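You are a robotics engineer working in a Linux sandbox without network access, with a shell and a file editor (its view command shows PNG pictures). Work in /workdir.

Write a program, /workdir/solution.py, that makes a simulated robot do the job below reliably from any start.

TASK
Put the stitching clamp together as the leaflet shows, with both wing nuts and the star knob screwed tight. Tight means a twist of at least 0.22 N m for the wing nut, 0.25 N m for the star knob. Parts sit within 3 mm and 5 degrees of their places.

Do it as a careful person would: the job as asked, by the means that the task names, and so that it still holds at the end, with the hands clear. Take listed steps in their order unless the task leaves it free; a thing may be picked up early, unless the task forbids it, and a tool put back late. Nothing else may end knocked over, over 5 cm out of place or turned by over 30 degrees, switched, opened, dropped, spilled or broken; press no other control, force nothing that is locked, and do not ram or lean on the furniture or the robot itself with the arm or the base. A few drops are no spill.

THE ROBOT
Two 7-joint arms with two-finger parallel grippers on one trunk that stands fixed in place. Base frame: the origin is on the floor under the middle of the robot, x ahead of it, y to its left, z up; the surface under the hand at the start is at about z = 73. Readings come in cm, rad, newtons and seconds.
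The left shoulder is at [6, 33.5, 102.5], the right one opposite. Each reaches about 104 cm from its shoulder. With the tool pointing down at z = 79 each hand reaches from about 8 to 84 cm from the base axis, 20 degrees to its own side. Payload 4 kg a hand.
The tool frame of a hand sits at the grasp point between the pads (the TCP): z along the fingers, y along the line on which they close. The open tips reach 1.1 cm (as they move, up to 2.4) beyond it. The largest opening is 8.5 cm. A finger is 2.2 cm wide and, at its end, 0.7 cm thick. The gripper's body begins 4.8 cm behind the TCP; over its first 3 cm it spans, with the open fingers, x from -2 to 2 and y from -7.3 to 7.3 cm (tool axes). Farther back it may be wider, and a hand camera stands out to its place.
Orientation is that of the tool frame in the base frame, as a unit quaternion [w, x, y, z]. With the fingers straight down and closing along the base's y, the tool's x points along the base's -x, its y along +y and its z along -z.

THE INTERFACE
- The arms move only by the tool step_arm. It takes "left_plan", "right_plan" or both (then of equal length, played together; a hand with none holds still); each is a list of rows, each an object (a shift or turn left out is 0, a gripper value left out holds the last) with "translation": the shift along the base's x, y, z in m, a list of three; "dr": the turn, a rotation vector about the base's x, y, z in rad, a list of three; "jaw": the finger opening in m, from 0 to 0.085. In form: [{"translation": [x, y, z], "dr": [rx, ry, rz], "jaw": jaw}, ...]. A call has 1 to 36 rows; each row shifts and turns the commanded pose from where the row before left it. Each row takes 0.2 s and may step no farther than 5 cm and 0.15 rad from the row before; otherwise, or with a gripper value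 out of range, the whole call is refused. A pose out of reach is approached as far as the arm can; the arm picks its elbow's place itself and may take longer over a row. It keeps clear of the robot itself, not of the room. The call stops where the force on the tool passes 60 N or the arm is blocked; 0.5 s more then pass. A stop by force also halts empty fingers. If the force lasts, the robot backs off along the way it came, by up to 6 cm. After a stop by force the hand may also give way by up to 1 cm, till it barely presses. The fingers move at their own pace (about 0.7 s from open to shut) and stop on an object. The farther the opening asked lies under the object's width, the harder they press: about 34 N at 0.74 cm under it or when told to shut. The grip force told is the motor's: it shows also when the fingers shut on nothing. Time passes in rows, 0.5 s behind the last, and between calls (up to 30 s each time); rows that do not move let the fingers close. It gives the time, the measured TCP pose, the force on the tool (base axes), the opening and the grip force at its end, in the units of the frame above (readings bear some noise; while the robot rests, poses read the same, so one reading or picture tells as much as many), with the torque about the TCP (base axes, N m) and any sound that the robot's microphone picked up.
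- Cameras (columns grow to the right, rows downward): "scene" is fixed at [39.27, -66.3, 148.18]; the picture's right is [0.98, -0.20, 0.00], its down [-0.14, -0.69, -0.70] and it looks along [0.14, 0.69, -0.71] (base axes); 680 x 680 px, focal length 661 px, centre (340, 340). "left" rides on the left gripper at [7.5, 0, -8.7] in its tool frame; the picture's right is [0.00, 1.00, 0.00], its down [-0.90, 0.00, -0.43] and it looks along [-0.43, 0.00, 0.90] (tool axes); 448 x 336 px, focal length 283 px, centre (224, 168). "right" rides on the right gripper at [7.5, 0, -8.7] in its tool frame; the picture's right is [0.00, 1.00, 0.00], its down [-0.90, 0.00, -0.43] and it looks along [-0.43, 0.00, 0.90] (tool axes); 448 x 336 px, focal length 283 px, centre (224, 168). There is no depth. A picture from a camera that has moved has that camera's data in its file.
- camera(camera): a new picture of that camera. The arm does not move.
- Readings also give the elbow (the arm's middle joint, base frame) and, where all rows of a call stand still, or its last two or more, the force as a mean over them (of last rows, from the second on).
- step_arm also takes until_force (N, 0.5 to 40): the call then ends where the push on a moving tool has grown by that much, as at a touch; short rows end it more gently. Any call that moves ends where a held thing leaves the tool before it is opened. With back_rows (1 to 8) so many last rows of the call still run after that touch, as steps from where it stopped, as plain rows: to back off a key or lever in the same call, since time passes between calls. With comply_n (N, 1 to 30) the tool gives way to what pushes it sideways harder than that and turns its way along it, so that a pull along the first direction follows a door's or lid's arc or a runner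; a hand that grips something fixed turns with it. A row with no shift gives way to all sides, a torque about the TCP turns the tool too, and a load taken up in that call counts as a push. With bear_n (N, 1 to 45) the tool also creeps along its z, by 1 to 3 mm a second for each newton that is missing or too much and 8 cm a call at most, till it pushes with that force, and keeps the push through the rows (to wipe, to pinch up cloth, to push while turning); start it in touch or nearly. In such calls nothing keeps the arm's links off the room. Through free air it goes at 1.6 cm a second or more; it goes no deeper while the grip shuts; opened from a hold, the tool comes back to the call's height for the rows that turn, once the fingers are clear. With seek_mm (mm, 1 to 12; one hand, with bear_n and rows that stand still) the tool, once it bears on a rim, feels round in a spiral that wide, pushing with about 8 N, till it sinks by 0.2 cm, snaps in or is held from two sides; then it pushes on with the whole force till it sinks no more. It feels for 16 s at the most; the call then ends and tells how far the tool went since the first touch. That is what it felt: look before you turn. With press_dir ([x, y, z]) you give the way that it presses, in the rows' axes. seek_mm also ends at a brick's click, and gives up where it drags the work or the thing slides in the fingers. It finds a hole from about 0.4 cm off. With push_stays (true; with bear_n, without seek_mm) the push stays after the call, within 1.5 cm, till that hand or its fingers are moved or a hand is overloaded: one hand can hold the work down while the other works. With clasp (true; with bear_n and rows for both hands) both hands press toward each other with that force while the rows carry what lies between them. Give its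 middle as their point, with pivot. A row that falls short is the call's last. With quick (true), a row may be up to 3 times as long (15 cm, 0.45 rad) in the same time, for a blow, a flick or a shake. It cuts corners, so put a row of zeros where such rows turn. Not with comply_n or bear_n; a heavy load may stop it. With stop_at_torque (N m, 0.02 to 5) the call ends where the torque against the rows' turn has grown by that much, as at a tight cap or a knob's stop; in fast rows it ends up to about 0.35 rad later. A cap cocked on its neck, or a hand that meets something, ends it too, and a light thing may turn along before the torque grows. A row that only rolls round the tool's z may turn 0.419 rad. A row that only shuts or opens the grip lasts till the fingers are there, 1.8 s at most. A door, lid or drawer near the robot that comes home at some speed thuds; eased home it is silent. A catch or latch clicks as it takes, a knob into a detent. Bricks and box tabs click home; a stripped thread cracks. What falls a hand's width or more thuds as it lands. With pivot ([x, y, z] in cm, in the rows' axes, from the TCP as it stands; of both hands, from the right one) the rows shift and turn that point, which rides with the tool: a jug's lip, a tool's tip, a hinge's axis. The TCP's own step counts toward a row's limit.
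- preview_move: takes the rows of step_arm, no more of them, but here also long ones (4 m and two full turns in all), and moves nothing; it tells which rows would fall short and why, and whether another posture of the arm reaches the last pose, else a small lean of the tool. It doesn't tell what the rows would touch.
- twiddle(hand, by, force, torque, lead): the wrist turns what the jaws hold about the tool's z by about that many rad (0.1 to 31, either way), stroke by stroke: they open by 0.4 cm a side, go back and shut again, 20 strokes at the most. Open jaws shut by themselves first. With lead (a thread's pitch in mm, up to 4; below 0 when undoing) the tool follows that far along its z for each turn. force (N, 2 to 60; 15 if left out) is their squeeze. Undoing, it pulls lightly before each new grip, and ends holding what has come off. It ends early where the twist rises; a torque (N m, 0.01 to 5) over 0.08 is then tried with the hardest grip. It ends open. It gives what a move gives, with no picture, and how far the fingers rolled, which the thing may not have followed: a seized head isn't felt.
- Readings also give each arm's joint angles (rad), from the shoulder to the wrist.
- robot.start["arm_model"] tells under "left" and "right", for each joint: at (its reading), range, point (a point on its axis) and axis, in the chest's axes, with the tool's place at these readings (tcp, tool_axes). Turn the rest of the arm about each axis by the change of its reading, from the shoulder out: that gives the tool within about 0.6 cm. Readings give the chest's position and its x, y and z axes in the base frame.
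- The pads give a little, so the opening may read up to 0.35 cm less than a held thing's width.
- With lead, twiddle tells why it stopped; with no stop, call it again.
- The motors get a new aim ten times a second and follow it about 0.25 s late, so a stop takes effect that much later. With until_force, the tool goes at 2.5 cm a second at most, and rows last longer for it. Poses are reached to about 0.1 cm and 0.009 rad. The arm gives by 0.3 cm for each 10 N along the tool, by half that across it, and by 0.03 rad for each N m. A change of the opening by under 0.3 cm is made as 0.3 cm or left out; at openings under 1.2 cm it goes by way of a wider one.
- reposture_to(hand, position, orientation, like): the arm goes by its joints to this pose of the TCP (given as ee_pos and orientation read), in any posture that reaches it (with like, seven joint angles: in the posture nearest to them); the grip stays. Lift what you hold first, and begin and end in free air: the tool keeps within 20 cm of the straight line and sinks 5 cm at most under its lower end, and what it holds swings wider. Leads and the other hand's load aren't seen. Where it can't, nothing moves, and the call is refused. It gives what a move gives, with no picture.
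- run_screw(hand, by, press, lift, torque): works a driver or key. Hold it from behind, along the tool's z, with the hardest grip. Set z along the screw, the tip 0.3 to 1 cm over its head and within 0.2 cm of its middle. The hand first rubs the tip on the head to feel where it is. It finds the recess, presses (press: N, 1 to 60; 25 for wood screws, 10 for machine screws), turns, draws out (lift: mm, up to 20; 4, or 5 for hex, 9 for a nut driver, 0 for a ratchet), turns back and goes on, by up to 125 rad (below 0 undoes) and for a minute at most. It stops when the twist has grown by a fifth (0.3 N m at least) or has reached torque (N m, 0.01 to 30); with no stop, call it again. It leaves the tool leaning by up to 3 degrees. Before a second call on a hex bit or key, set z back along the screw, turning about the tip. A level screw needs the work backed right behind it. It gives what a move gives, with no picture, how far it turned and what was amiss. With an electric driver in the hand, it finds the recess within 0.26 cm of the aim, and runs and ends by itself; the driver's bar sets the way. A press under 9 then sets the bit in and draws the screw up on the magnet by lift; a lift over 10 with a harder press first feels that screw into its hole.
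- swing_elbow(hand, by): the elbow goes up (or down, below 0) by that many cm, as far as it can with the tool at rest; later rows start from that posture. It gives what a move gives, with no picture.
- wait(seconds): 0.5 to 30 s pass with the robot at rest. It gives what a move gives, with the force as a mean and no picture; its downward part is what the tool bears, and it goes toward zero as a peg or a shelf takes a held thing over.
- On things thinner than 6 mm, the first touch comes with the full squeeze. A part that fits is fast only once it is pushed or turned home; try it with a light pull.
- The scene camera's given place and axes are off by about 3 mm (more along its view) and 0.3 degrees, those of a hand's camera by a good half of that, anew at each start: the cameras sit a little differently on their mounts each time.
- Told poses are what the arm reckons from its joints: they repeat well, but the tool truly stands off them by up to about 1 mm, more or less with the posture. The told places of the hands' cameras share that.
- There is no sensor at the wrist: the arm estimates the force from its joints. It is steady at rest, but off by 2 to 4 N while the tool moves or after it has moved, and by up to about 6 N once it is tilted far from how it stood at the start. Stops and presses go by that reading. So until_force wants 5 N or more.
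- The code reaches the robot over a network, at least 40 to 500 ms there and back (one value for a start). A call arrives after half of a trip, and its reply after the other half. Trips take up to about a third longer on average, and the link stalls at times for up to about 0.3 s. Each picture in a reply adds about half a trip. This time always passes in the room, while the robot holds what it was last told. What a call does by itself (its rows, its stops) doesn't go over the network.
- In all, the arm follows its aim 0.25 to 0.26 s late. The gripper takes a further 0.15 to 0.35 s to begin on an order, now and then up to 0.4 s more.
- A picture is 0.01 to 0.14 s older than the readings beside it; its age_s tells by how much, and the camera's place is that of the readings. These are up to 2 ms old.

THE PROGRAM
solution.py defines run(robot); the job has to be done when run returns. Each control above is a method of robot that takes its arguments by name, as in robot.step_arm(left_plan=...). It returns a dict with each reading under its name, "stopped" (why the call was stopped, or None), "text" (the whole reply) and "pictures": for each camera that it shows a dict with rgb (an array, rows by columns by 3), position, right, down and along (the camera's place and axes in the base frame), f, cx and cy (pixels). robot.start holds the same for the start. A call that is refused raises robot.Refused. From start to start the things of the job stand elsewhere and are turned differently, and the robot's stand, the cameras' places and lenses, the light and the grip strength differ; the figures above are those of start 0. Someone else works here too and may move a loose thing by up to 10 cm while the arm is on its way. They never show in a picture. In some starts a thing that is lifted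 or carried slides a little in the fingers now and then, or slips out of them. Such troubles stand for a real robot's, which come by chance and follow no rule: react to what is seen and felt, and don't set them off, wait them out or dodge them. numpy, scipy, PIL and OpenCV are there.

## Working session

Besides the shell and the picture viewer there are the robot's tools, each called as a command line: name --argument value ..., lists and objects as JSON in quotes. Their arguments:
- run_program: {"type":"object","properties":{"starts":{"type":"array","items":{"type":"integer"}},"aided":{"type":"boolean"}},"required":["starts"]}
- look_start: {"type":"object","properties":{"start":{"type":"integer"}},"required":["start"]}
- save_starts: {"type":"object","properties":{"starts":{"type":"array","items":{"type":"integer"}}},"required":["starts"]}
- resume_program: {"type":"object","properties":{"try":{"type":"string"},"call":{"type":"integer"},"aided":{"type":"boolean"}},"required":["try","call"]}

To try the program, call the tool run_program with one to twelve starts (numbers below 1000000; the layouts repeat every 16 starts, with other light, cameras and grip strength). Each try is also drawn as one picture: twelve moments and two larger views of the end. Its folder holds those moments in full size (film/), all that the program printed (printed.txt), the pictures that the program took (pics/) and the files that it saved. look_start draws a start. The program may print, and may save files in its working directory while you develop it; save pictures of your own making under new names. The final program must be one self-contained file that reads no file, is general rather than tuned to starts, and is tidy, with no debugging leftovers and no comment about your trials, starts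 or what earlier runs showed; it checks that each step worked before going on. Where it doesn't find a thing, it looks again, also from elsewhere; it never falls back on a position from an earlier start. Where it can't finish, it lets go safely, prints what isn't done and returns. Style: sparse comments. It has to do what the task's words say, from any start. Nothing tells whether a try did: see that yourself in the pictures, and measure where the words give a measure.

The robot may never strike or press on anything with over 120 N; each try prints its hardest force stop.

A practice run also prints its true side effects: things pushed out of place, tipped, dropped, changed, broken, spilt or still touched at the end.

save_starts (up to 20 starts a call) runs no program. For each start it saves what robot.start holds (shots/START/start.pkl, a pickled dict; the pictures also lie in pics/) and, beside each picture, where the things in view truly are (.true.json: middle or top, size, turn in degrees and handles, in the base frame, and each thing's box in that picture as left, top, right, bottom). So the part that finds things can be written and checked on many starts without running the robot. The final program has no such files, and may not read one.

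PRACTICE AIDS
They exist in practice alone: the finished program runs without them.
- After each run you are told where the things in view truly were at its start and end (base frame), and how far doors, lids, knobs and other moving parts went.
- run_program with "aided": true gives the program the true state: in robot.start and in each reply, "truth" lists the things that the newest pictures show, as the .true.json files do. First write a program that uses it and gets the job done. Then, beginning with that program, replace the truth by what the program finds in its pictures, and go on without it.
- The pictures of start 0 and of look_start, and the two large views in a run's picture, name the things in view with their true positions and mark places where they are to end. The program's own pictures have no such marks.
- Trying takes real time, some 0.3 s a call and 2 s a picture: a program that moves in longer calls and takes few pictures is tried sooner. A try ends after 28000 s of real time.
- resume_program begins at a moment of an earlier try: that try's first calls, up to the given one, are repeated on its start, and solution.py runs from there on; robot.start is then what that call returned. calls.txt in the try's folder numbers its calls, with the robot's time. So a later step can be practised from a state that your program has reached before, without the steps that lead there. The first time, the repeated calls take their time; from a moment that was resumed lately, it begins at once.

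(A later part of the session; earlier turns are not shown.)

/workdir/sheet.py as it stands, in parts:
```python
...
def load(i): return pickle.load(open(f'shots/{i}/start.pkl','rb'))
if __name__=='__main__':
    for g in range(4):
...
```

View /workdir/v/scene0.png

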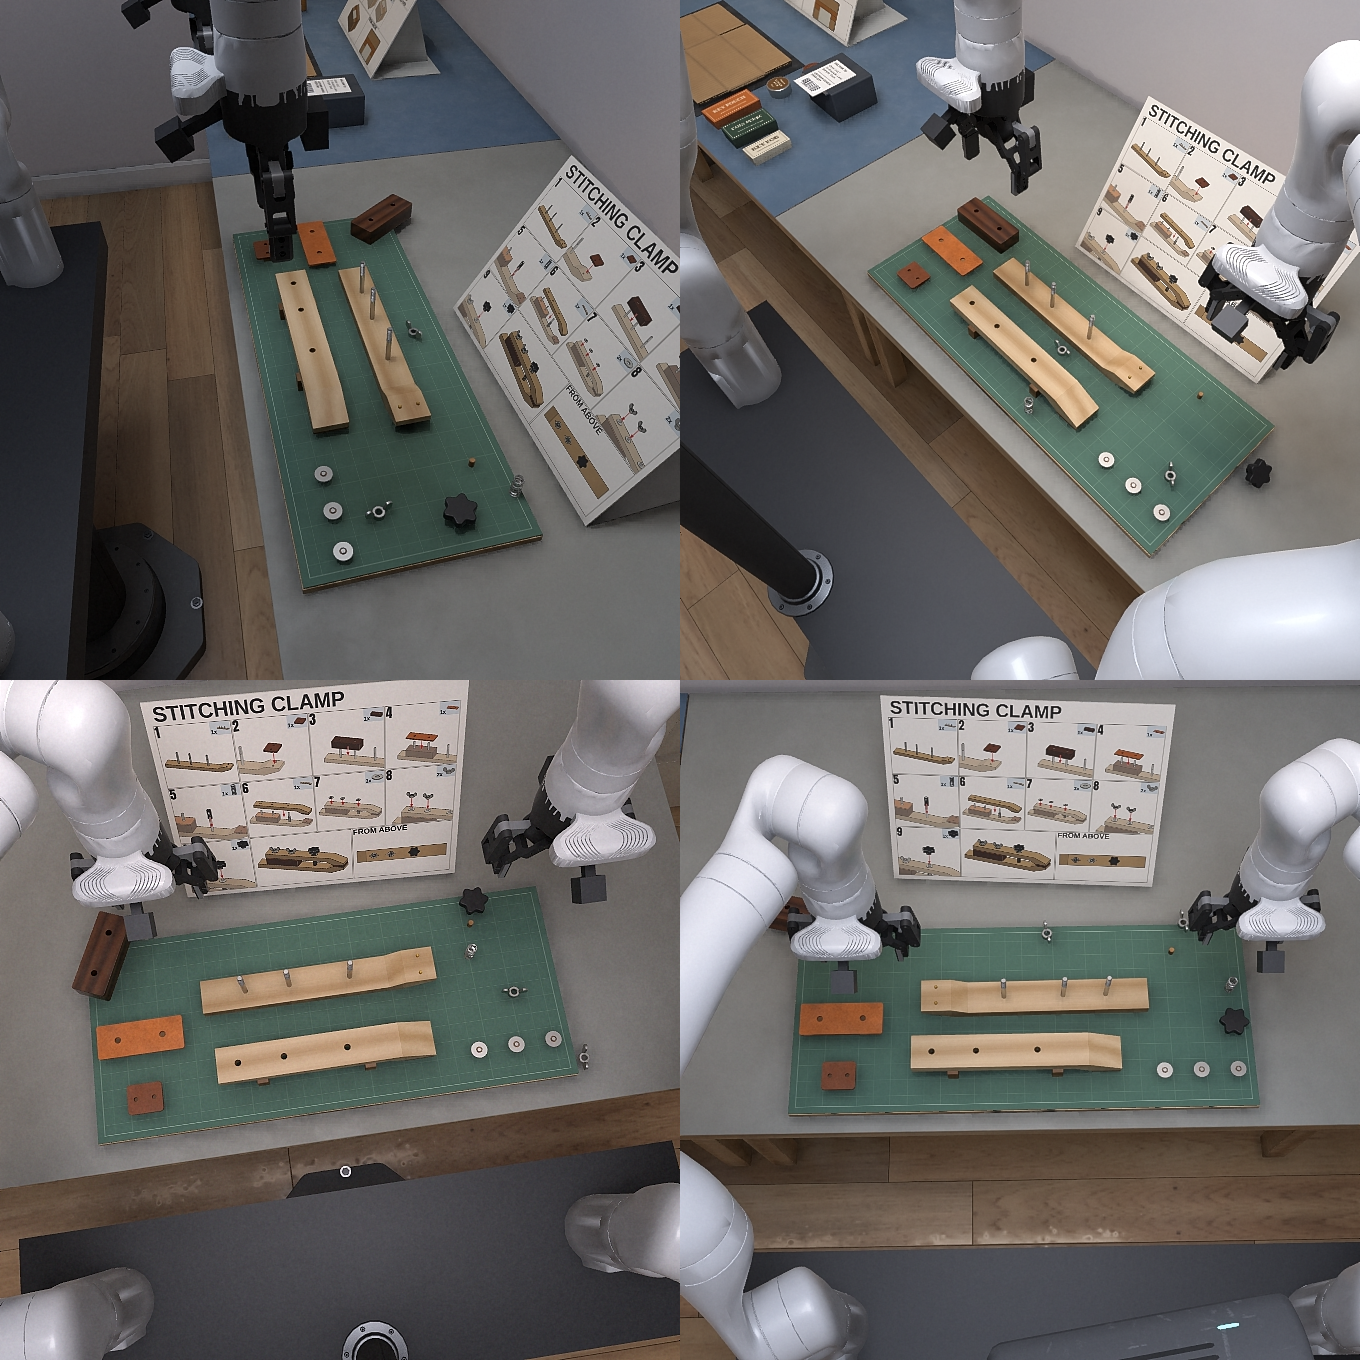

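View /workdir/v/scene1.png

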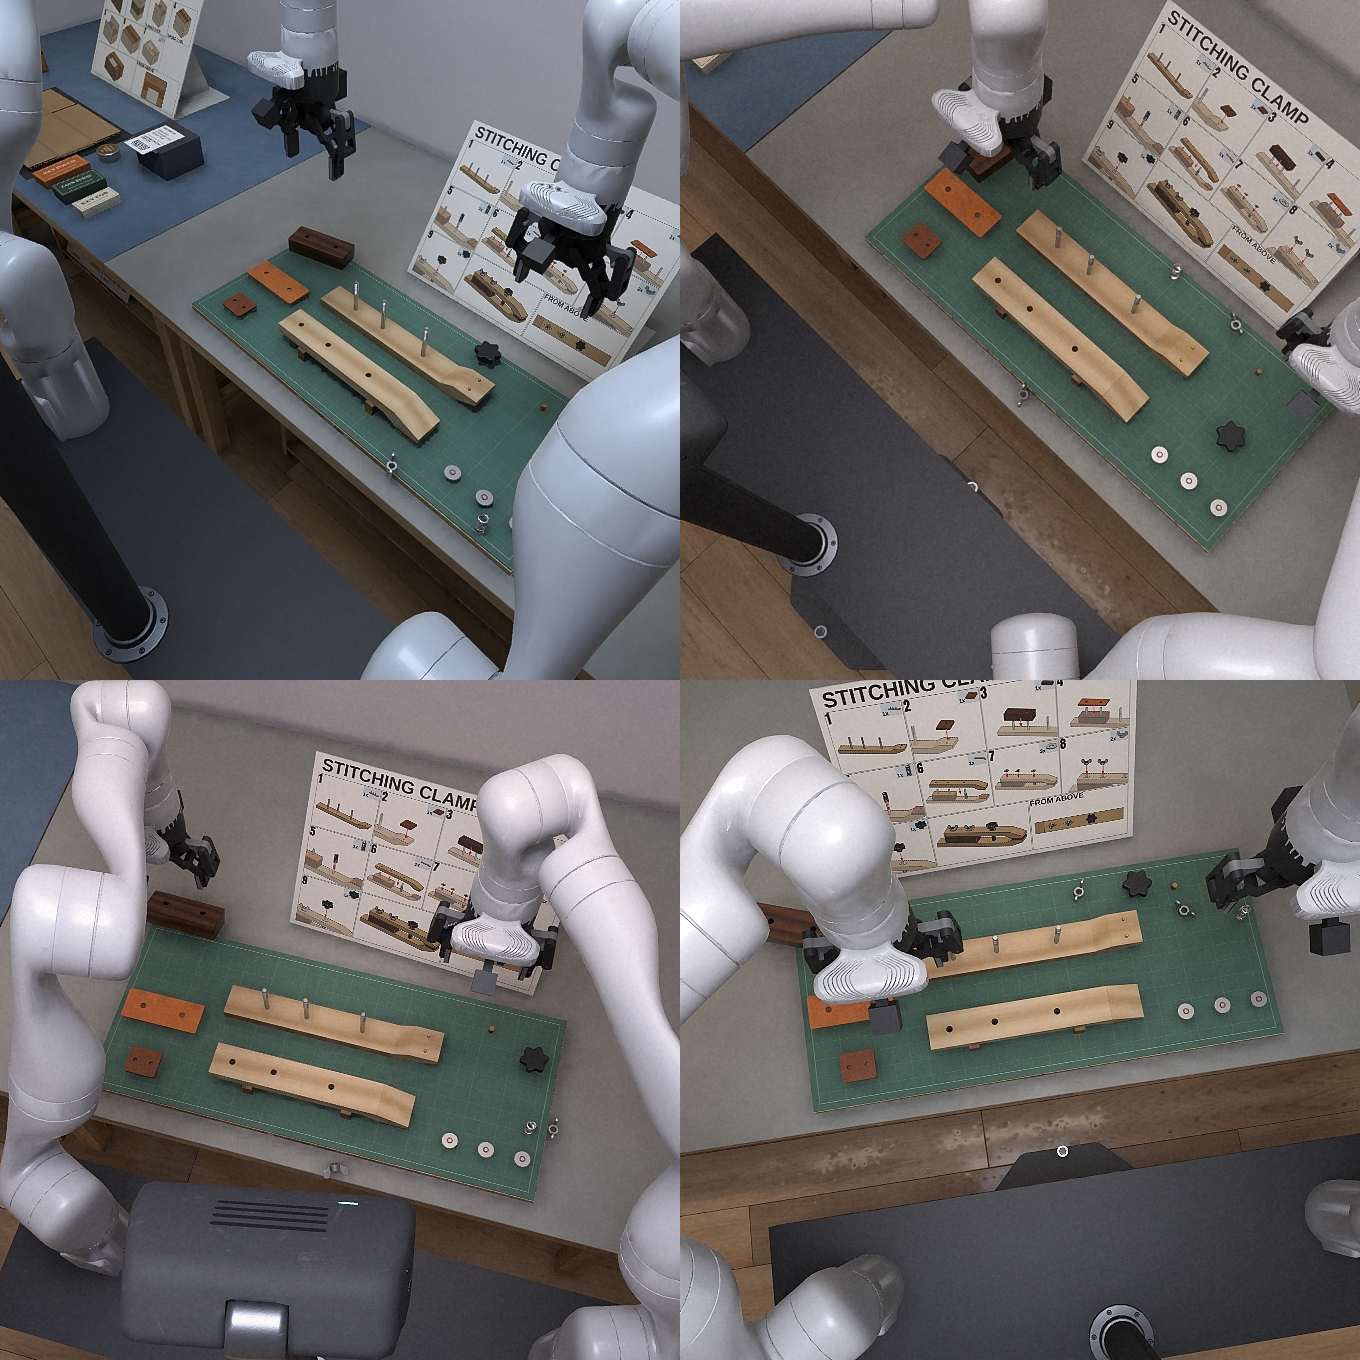

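View /workdir/v/scene2.png

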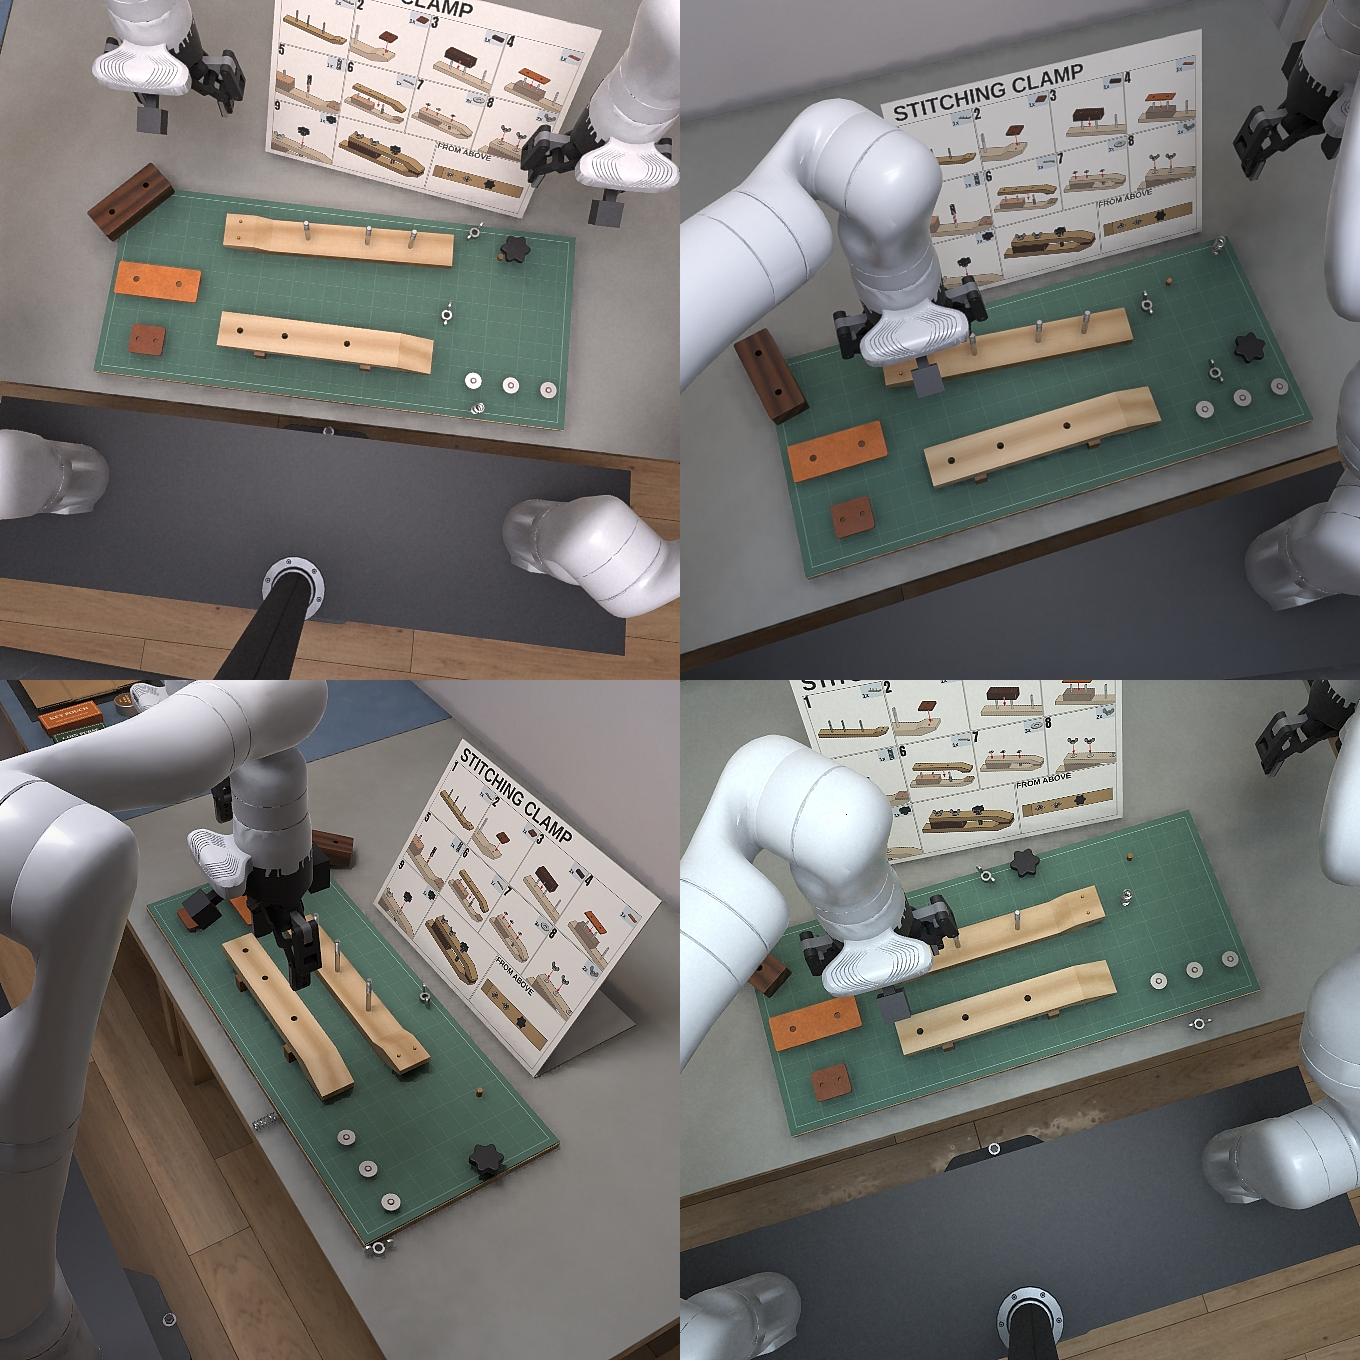

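View /workdir/v/scene3.png

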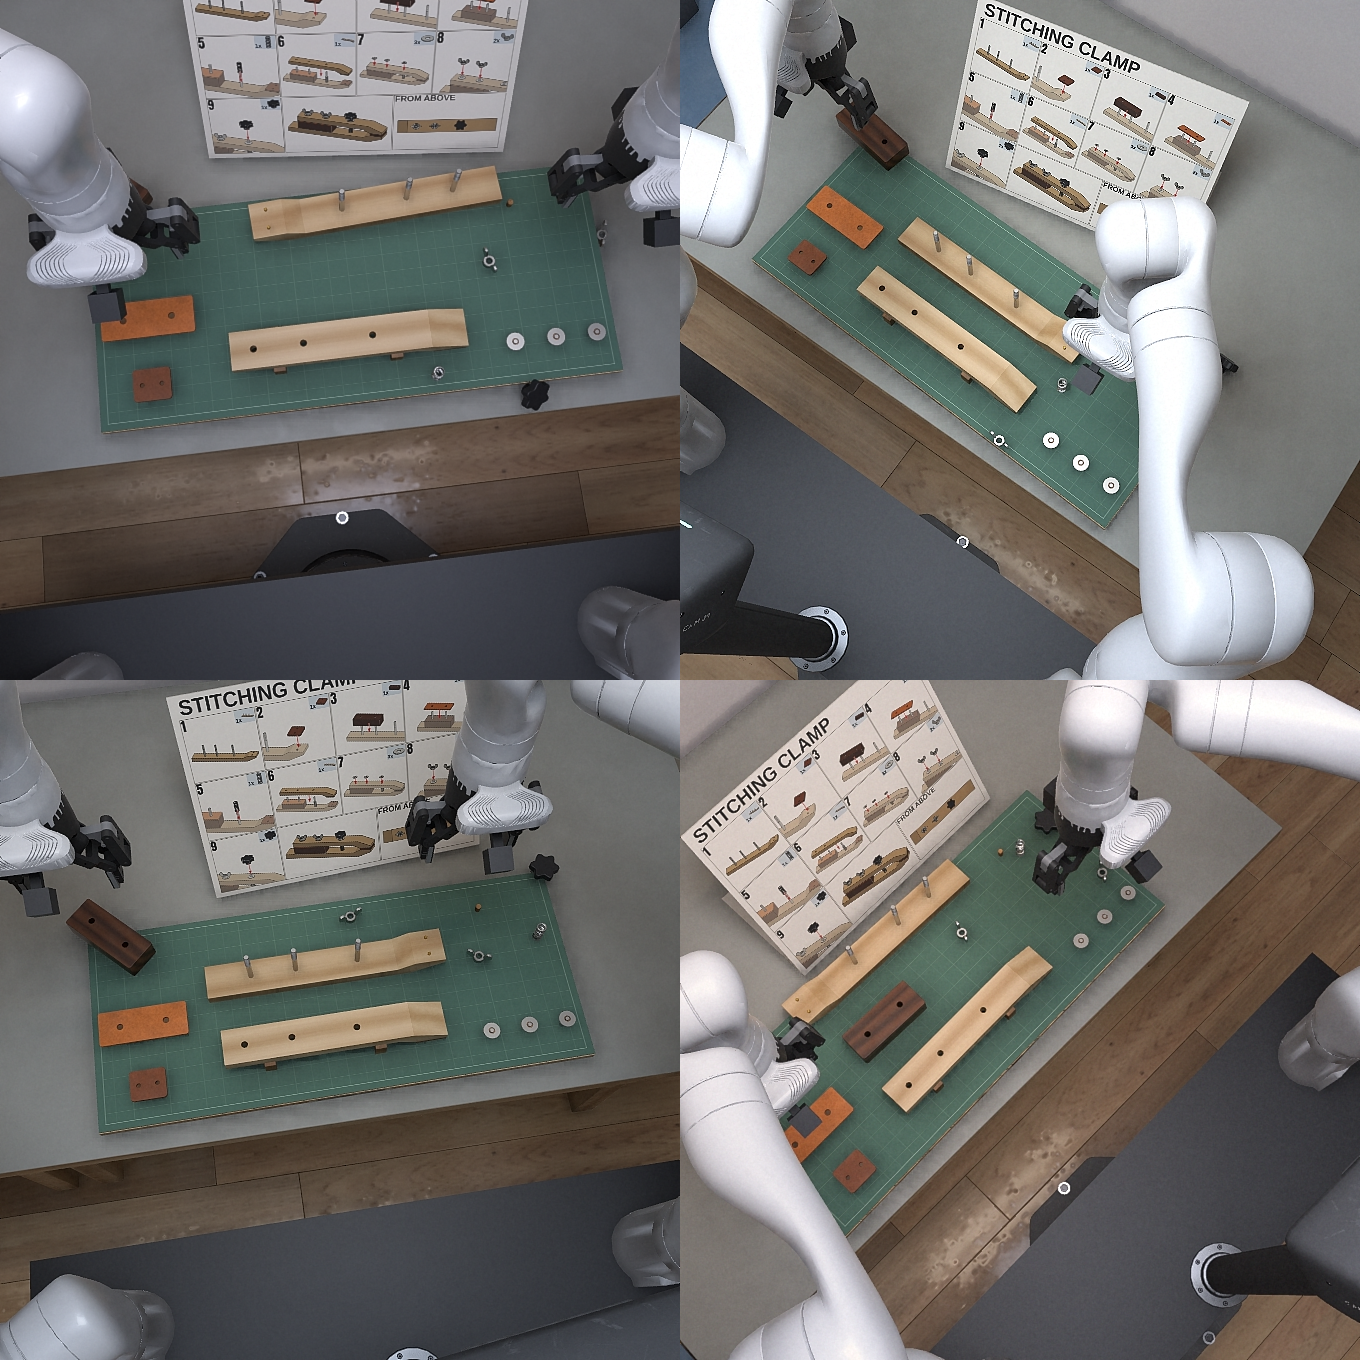

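```bash
cd /workdir; cat > solution.py <<'E'
import numpy as np, pickle
from scipy.spatial.transform import Rotation as Rot
from PIL import Image

def quat2R(q): return Rot.from_quat([q[1],q[2],q[3],q[0]]).as_matrix()
DOWN=np.diag([-1.,1.,-1.])
def Rz(a): return Rot.from_rotvec([0,0,a]).as_matrix()
def Ry(a): return Rot.from_rotvec([0,a,0]).as_matrix()
def Rx(a): return Rot.from_rotvec([a,0,0]).as_matrix()
class B:
    def __init__(s,robot):
        s.r=robot; s.last=robot.start; s.n=0; s.shots=[]
    def pose(s,h): return np.array(s.last[h+'_ee_pos']),quat2R(s.last[h+'_orientation'])
    def move(s,h,p,R,jaw=None):
        p0,R0=s.pose(h); d=(np.array(p)-p0)/100; rv=Rot.from_matrix(R@R0.T).as_rotvec()
        n=int(max(1,np.ceil(np.linalg.norm(d)/0.04),np.ceil(np.linalg.norm(rv)/0.14)))
        rows=[{'translation':list(d/n),'dr':list(rv/n)} for _ in range(n)]
        if jaw is not None:
            for r in rows: r['jaw']=jaw
        s.last=s.r.step_arm(**{h+'_plan':rows})
        print(h,np.round(p,2),'->',s.last[h+'_ee_pos'],s.last['stopped'],list(s.last['pictures']), s.last['clock'])
    def shot(s,h,name):
        r=s.r.camera(camera=h); pic=r['pictures'][h]
        Image.fromarray(pic['rgb']).save(f'x_{name}.png'); s.shots.append((name,pic,r.get('truth')))
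        return r
def run(robot):
    b=B(robot)
    T={}
    print(robot.start['truth'])
    r=b.shot('right','first'); print(r['text'], r.keys())
    # leaflet: layout 2
    for i,(y,z,x) in enumerate([(7,103,60),(-3,103,60),(-13,103,60),(7,95,55),(-3,95,55),(-13,95,55)]):
        b.move('right',[x,y,z],Ry(-0.45)@DOWN)
        if i==0: print(b.last['text'])
        b.shot('right',f'leaf{i}')
    b.move('right',[45,-20,100],DOWN)
    for name,(x,y,z) in dict(washer=(33,-26.9,81),nut=(40.9,-28.2,81),spring=(47.7,-22.8,83),knob=(55.6,-24.8,82),tip=(46.5,-12,84),bolt=(46.5,-4,88),bolt2=(46.5,9,88),dj=(35.5,0,86)).items():
        b.move('right',[x,y,z+6],DOWN)
        b.move('right',[x,y,z],DOWN)
        b.shot('right',name)
        b.move('right',[x,y,z+6],DOWN)
    b.move('right',[45,-25,100],DOWN)
    for name,(x,y,z) in dict(pad=(33,27.1,81),shim=(42,27.1,84),spacer=(55.1,31.3,86)).items():
        b.move('left',[x,y,z+6],DOWN)
        b.move('left',[x,y,z],DOWN)
        b.shot('left',name)
        b.move('left',[x,y,z+6],DOWN)
    b.move('left',[45,35,100],DOWN)
    # side views
    for name,(x,y,z) in dict(s_washer=(31,-26.9,79),s_nut=(38,-28.2,82),s_spring=(45,-22.8,83),s_knob=(53,-24.8,82),s_dj=(29,-10,80),s_dj2=(29,5,80),s_bj=(41,-10,86),s_bj2=(41,5,86)).items():
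        b.move('right',[x,y,z+8],Ry(-0.6)@DOWN)
        b.move('right',[x,y,z],Ry(-0.6)@DOWN)
        b.shot('right',name)
        b.move('right',[x,y,z+8],Ry(-0.6)@DOWN)
    pickle.dump(b.shots,open('x_shots.pkl','wb'))
E
```

```text
(no output)
```

run_program --starts '[2]' --aided true

```text
start 2: the program ran to its end; ended at 105 s after 92 calls; force stops 0; side effects: none; picture: runs/002_start2/film.png
truly, at the start (base frame, cm): bolted clamp jaw middle [46.5, 0.4, 78.6], turned -90.0 degrees; spacer block middle [55.1, 31.3, 76.0], turned 157.0 degrees; leather shim middle [42.0, 27.1, 75.5], turned -90.0 degrees; jaw pad middle [33.0, 27.1, 75.5], turned -90.0 degrees; clamp spring middle [47.7, -22.8, 76.2], turned -34.0 degrees; drilled clamp jaw middle [35.5, 0.6, 77.0], turned -90.0 degrees; clamp washer middle [33.0, -21.4, 75.4], turned -90.0 degrees; clamp washer middle [33.0, -26.9, 75.4], turned -90.0 degrees; clamp washer middle [33.0, -32.4, 75.4], turned -90.0 degrees; wing nut middle [40.9, -28.2, 75.5], turned -97.0 degrees; wing nut middle [29.9, -36.8, 74.0], turned 169.0 degrees; star knob middle [55.6, -24.8, 75.7], turned 30.0 degrees; stitching clamp work board middle [42.5, -0.4, 74.9], turned -90.0 degrees; stitching clamp leaflet middle [72.5, -2.9, 86.3], turned -93.0 degrees
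truly, at the end (base frame, cm): bolted clamp jaw middle [46.5, 0.4, 78.6], turned -90.0 degrees; spacer block middle [55.1, 31.3, 76.0], turned 157.0 degrees; leather shim middle [42.0, 27.1, 75.5], turned -90.0 degrees; jaw pad middle [33.0, 27.1, 75.5], turned -90.0 degrees; clamp spring middle [47.7, -22.8, 76.2], turned -34.0 degrees; drilled clamp jaw middle [35.5, 0.6, 77.0], turned -90.0 degrees; clamp washer middle [33.0, -21.4, 75.4], turned -90.0 degrees; clamp washer middle [33.0, -26.9, 75.4], turned -90.0 degrees; clamp washer middle [33.0, -32.4, 75.4], turned -90.0 degrees; wing nut middle [29.9, -36.8, 74.0], turned 169.0 degrees; star knob middle [55.6, -24.8, 75.7], turned 30.0 degrees; stitching clamp work board middle [42.5, -0.4, 74.9], turned -90.0 degrees; stitching clamp leaflet middle [72.5, -2.9, 86.3], turned -93.0 degrees
] -> [46.52, -4.03, 94.1] None [] 39.9
right [46.5  9.  94. ] -> [46.53, 8.29, 93.93] None [] 41.4
right [46.5  9.  88. ] -> [46.38, 9.0, 89.01] None [] 44.1
right [46.5  9.  94. ] -> [46.51, 8.92, 91.46] None [] 45.5
right [35.5  0.  92. ] -> [35.46, -0.07, 92.07] None [] 47.0
right [35.5  0.  86. ] -> [35.52, 0.07, 85.95] None [] 48.1
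right [35.5  0.  92. ] -> [35.46, 0.04, 92.09] None [] 49.8
right [ 45 -25 100] -> [45.04, -25.09, 99.93] None [] 52.0
left [33.  27.1 87. ] -> [32.88, 27.15, 87.01] None [] 54.1
left [33.  27.1 81. ] -> [33.09, 27.11, 80.99] None [] 55.2
left [33.  27.1 87. ] -> [32.97, 27.09, 87.01] None [] 56.7
left [42.  27.1 90. ] -> [42.09, 27.1, 90.01] None [] 58.0
left [42.  27.1 84. ] -> [41.87, 27.11, 84.0] None [] 59.0
left [42.  27.1 90. ] -> [42.08, 27.08, 89.98] None [] 60.5
left [55.1 31.3 92. ] -> [55.16, 31.32, 91.98] None [] 62.0
left [55.1 31.3 86. ] -> [55.08, 31.34, 86.03] None [] 63.1
left [55.1 31.3 92. ] -> [55.1, 31.31, 92.06] None [] 64.6
left [ 45  35 100] -> [44.95, 34.91, 99.88] None [] 66.2
right [ 31.  -26.9  87. ] -> [34.84, -26.4, 90.66] None [] 67.8
right [ 31.  -26.9  79. ] -> [34.88, -26.38, 90.67] None [] 68.7
right [ 31.  -26.9  87. ] -> [34.88, -26.38, 90.67] None [] 70.0
right [ 38.  -28.2  90. ] -> [34.96, -26.39, 90.65] None [] 71.0
right [ 38.  -28.2  82. ] -> [34.96, -26.39, 90.65] None [] 71.9
right [ 38.  -28.2  90. ] -> [35.1, -26.49, 90.62] None [] 73.3
right [ 45.  -22.8  91. ] -> [45.01, -22.78, 91.02] None [] 74.6
right [ 45.  -22.8  83. ] -> [44.98, -22.82, 83.01] None [] 75.9
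right [ 45.  -22.8  91. ] -> [44.99, -22.7, 91.02] None [] 77.3
right [ 53.  -24.8  90. ] -> [52.94, -24.79, 89.98] None [] 79.4
right [ 53.  -24.8  82. ] -> [53.1, -24.98, 82.01] None [] 81.2
right [ 53.  -24.8  90. ] -> [53.03, -24.78, 90.04] None [] 82.7
right [ 29 -10  88] -> [28.91, -9.96, 87.93] None [] 85.0
right [ 29 -10  80] -> [29.01, -9.99, 79.98] None [] 86.4
right [ 29 -10  88] -> [29.05, -9.92, 88.0] None [] 88.8
right [29  5 88] -> [28.99, 4.97, 87.92] None [] 91.1
right [29  5 80] -> [29.04, 4.96, 80.03] None [] 92.3
right [29  5 88] -> [28.97, 5.04, 87.99] None [] 94.6
right [ 41 -10  94] -> [40.98, -10.07, 93.9] None [] 96.6
right [ 41 -10  86] -> [41.05, -9.94, 86.09] None [] 97.7
right [ 41 -10  94] -> [41.07, -9.93, 94.0] None [] 99.1
right [41  5 94] -> [40.96, 4.89, 94.0] None [] 101.4
right [41  5 86] -> [40.95, 4.98, 85.98] None [] 102.7
right [41  5 94] -> [41.08, 5.06, 93.91] None [] 105.1
```

```bash
cd /workdir; ls runs/ runs/002_start2 runs/002_start2/*/ | head -120; cut -c1-900 runs/002_start2/printed.txt | head -90; head -20 runs/002_start2/calls.txt | cut -c1-300
```

```text
runs/:
002_start2

runs/002_start2:
calls.txt
film
film.png
pics
printed.txt
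solution.py
x_bolt.png
x_bolt2.png
x_dj.png
x_first.png
x_knob.png
x_leaf0.png
x_leaf1.png
x_leaf2.png
x_leaf3.png
x_leaf4.png
x_leaf5.png
x_nut.png
x_pad.png
x_s_bj.png
x_s_bj2.png
x_s_dj.png
x_s_dj2.png
x_s_knob.png
x_s_nut.png
x_s_spring.png
x_s_washer.png
x_shim.png
x_shots.pkl
x_spacer.png
x_spring.png
x_tip.png
x_washer.png

runs/002_start2/film/:
00_0s.png
01_12s.png
02_18s.png
03_28s.png
04_38s.png
05_50s.png
06_55s.png
07_66s.png
08_77s.png
09_89s.png
10_95s.png
11_105s.png

runs/002_start2/pics/:
000_left.json
000_left.png
000_right.json
000_right.png
000_scene.json
000_scene.png
001_right.json
001_right.png
003_right.json
003_right.png
006_right.json
006_right.png
008_right.json
008_right.png
010_right.json
010_right.png
013_right.json
013_right.png
015_right.json
015_right.png
020_right.json
020_right.png
024_right.json
024_right.png
029_right.json
029_right.png
034_right.json
034_right.png
039_right.json
039_right.png
043_right.json
043_right.png
049_right.json
049_right.png
053_right.json
053_right.png
060_left.json
060_left.png
064_left.json
064_left.png
069_left.json
069_left.png
075_right.json
075_right.png
080_right.json
080_right.png
084_right.json
084_right.png
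089_right.json
089_right.png
094_right.json
094_right.png
099_right.json
099_right.png
104_right.json
104_right.png
109_right.json
109_right.png
[{'name': 'bolted clamp jaw', 'centre': [46.5, 0.4, 78.6], 'size': [34.5, 5.0, 8.2], 'yaw': -90.0, 'tilt': 0, 'foot_top_z': [74.5, 82.6]}, {'name': 'spacer block', 'centre': [55.1, 31.3, 76.0], 'size': [12.5, 5.0, 3.0], 'yaw': 157.0, 'tilt': 0, 'foot_top_z': [74.5, 77.5]}, {'name': 'leather shim', 'centre': [42.0, 27.1, 75.5], 'size': [12.5, 5.0, 0.4], 'yaw': -90.0, 'tilt': 0, 'foot_top_z': [75.3, 75.7]}, {'name': 'jaw pad', 'centre': [33.0, 27.1, 75.5], 'size': [5.0, 4.3, 0.4], 'yaw': -90.0, 'tilt': 0, 'foot_top_z': [75.3, 75.7]}, {'name': 'clamp spring', 'centre': [47.7, -22.8, 76.2], 'size': [1.4, 1.3, 3.4], 'yaw': -34.0, 'tilt': 0, 'foot_top_z': [74.5, 77.9]}, {'name': 'drilled clamp jaw', 'centre': [35.5, 0.6, 77.0], 'size': [31.0, 5.0, 3.4], 'yaw': -90.0, 'tilt': 0, 'foot_top_z': [75.2, 78.7]}, {'name': 'clamp washer', 'centre': [33.0, -21.4, 75.4], 'size': [2.4, 2.3, 0.2], 'yaw': 
taken dict_keys(['stopped', 'text', 'taken', 'truth', 'pictures'])
right [ 60   7 103] -> [59.97, 6.89, 102.95] None [] 3.6
clock: 3.6
left_ee_pos: [51.59, 17.13, 101.93]
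left_orientation: [0.002, 0.001, 1.0, -0.001]
left_force: [-0.4, -1.4, -0.2]
left_wrist_torque: [0.34, 0.12, -0.06]
left_width: 8.51
left_finger_force: 0.1
left_joint angles: [-0.044, 0.508, -0.62, 1.37, 0.295, 1.353, 2.564]
left_elbow: [26.1, 34.5, 139.4]
right_ee_pos: [59.97, 6.89, 102.95]
right_orientation: [0.222, 0.0, 0.975, -0.001]
right_force: [0.3, -0.7, -1.9]
right_wrist_torque: [0.18, 0.02, -0.01]
right_width: 8.51
right_finger_force: 0.1
right_joint angles: [0.442, 0.777, -0.777, 1.042, 0.927, 1.307, 1.977]
right_elbow: [32.72, -21.19, 132.78]
right joints allow a turn about the tool's z of: [5.934, -1.047]
chest position: [-0.0, 0.01, 102.49]
chest axes: [[1.0, 0.0, 0.0], [0.0, 1.0, 0.0], [0.0, 0.0, 1.0]]
right [ 60  -3 103] -> [60.05, -2.91, 103.09] None [] 6.2
right [ 60 -13 103] -> [59.92, -12.99, 102.96] None [] 7.9
right [55  7 95] -> [55.65, 6.1, 95.07] None [] 10.2
right [55 -3 95] -> [54.39, -2.15, 94.89] None [] 12.0
right [ 55 -13  95] -> [54.97, -12.98, 95.01] None [] 13.9
right [ 45 -20 100] -> [44.98, -20.0, 100.0] None [] 15.9
right [ 33.  -26.9  87. ] -> [32.95, -26.85, 86.99] None [] 17.6
right [ 33.  -26.9  81. ] -> [33.04, -26.9, 80.98] None [] 18.6
right [ 33.  -26.9  87. ] -> [33.0, -26.95, 87.09] None [] 20.1
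right [ 40.9 -28.2  87. ] -> [40.95, -28.24, 86.92] None [] 21.4
right [ 40.9 -28.2  81. ] -> [40.83, -28.14, 81.03] None [] 22.5
right [ 40.9 -28.2  87. ] -> [40.9, -28.16, 87.05] None [] 24.0
right [ 47.7 -22.8  89. ] -> [47.8, -22.79, 88.95] None [] 25.3
right [ 47.7 -22.8  83. ] -> [47.69, -22.83, 83.02] None [] 26.3
right [ 47.7 -22.8  89. ] -> [47.67, -22.84, 89.03] None [] 27.8
right [ 55.6 -24.8  88. ] -> [55.59, -24.78, 87.88] None [] 29.3
right [ 55.6 -24.8  82. ] -> [55.61, -24.73, 82.05] None [] 30.4
right [ 55.6 -24.8  88. ] -> [55.61, -24.86, 88.09] None [] 31.9
right [ 46.5 -12.   90. ] -> [46.38, -12.02, 89.88] None [] 33.4
right [ 46.5 -12.   84. ] -> [46.59, -12.01, 84.0] None [] 34.4
right [ 46.5 -12.   90. ] -> [46.5, -11.98, 90.09] None [] 35.9
right [46.5 -4.  94. ] -> [46.47, -4.02, 93.95] None [] 37.2
right [46.5 -4.  88. ] -> [46.51, -3.99, 87.95] None [] 38.3
right [46.5 -4.  94. ] -> [46.52, -4.03, 94.1] None [] 39.9
right [46.5  9.  94. ] -> [46.53, 8.29, 93.93] None [] 41.4
right [46.5  9.  88. ] -> [46.38, 9.0, 89.01] None [] 44.1
right [46.5  9.  94. ] -> [46.51, 8.92, 91.46] None [] 45.5
right [35.5  0.  92. ] -> [35.46, -0.07, 92.07] None [] 47.0
right [35.5  0.  86. ] -> [35.52, 0.07, 85.95] None [] 48.1
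right [35.5  0.  92. ] -> [35.46, 0.04, 92.09] None [] 49.8
right [ 45 -25 100] -> [45.04, -25.09, 99.93] None [] 52.0
left [33.  27.1 87. ] -> [32.88, 27.15, 87.01] None [] 54.1
left [33.  27.1 81. ] -> [33.09, 27.11, 80.99] None [] 55.2
left [33.  27.1 87. ] -> [32.97, 27.09, 87.01] None [] 56.7
left [42.  27.1 90. ] -> [42.09, 27.1, 90.01] None [] 58.0
left [42.  27.1 84. ] -> [41.87, 27.11, 84.0] None [] 59.0
left [42.  27.1 90. ] -> [42.08, 27.08, 89.98] None [] 60.5
left [55.1 31.3 92. ] -> [55.16, 31.32, 91.98] None [] 62.0
left [55.1 31.3 86. ] -> [55.08, 31.34, 86.03] None [] 63.1
left [55.1 31.3 92. ] -> [55.1, 31.31, 92.06] None [] 64.6
left [ 45  35 100] -> [44.95, 34.91, 99.88] None [] 66.2
right [ 31.  -26.9  87. ] -> [34.84, -26.4, 90.66] None [] 67.8
right [ 31.  -26.9  79. ] -> [34.88, -26.38, 90.67] None [] 68.7
right [ 31.  -26.9  87. ] -> [34.88, -26.38, 90.67] None [] 70.0
right [ 38.  -28.2  90. ] -> [34.96, -26.39, 90.65] None [] 71.0
right [ 38.  -28.2  82. ] -> [34.96, -26.39, 90.65] None [] 71.9
right [ 38.  -28.2  90. ] -> [35.1, -26.49, 90.62] None [] 73.3
right [ 45.  -22.8  91. ] -> [45.01, -22.78, 91.02] None [] 74.6
right [ 45.  -22.8  83. ] -> [44.98, -22.82, 83.01] None [] 75.9
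right [ 45.  -22.8  91. ] -> [44.99, -22.7, 91.02] None [] 77.3
right [ 53.  -24.8  90. ] -> [52.94, -24.79, 89.98] None [] 79.4
right [ 53.  -24.8  82. ] -> [53.1, -24.98, 82.01] None [] 81.2
right [ 53.  -24.8  90. ] -> [53.03, -24.78, 90.04] None [] 82.7
right [ 29 -10  88] -> [28.91, -9.96, 87.93] None [] 85.0
right [ 29 -10  80] -> [29.01, -9.99, 79.98] None [] 86.4
right [ 29 -10  88] -> [29.05, -9.92, 88.0] None [] 88.8
right [29  5 88] -> [28.99, 4.97, 87.92] None [] 91.1
right [29  5 80] -> [29.04, 4.96, 80.03] None [] 92.3
right [29  5 88] -> [28.97, 5.04, 87.99] None [] 94.6
right [ 41 -10  94] -> [40.98, -10.07, 93.9] None [] 96.6
right [ 41 -10  86] -> [41.05, -9.94, 86.09] None [] 97.7
right [ 41 -10  94] -> [41.07, -9.93, 94.0] None [] 99.1
right [41  5 94] -> [40.96, 4.89, 94.0] None [] 101.4
right [41  5 86] -> [40.95, 4.98, 85.98] None [] 102.7
right [41  5 94] -> [41.08, 5.06, 93.91] None [] 105.1
1 0.1 s camera
2 3.6 s step_arm
3 3.9 s camera
4 6.2 s step_arm
5 6.4 s camera
6 7.9 s step_arm
7 8.1 s camera
8 10.2 s step_arm
9 10.3 s camera
10 12.0 s step_arm
11 12.2 s camera
12 13.9 s step_arm
13 14.1 s camera
14 15.9 s step_arm
15 17.6 s step_arm
16 18.6 s step_arm
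17 18.8 s camera
18 20.1 s step_arm
19 21.4 s step_arm
20 22.5 s step_arm
```

```bash
cd /workdir; cat > mont.py <<'E'
import sys,numpy as np,cv2
def mont(files,out,cols=2,scale=2):
    ims=[cv2.resize(cv2.imread(f),None,fx=scale,fy=scale,interpolation=cv2.INTER_CUBIC) for f in files]
    H=max(i.shape[0] for i in ims);W=max(i.shape[1] for i in ims)
    rows=(len(ims)+cols-1)//cols
    M=np.zeros((rows*H,cols*W,3),np.uint8)
    for k,(im,f) in enumerate(zip(ims,files)):
        cv2.putText(im,f.split('/')[-1],(5,15),0,0.5,(0,255,255),1)
        M[k//cols*H:k//cols*H+im.shape[0],k%cols*W:k%cols*W+im.shape[1]]=im
    cv2.imwrite(out,M)
if __name__=='__main__':
    mont(sys.argv[4:],sys.argv[1],int(sys.argv[2]),float(sys.argv[3]))
E
R=runs/002_start2; python3 mont.py v/a.png 2 1.7 $R/x_leaf{0,2,3,5}.png;  python3 mont.py v/b.png 3 1.2 $R/x_{washer,nut,spring,knob,tip,bolt,pad,shim,spacer}.png; python3 mont.py v/c.png 3 1.2 $R/x_{s_spring,s_knob,s_dj,s_dj2,s_bj,s_bj2}.png
```

```text
(no output)
```

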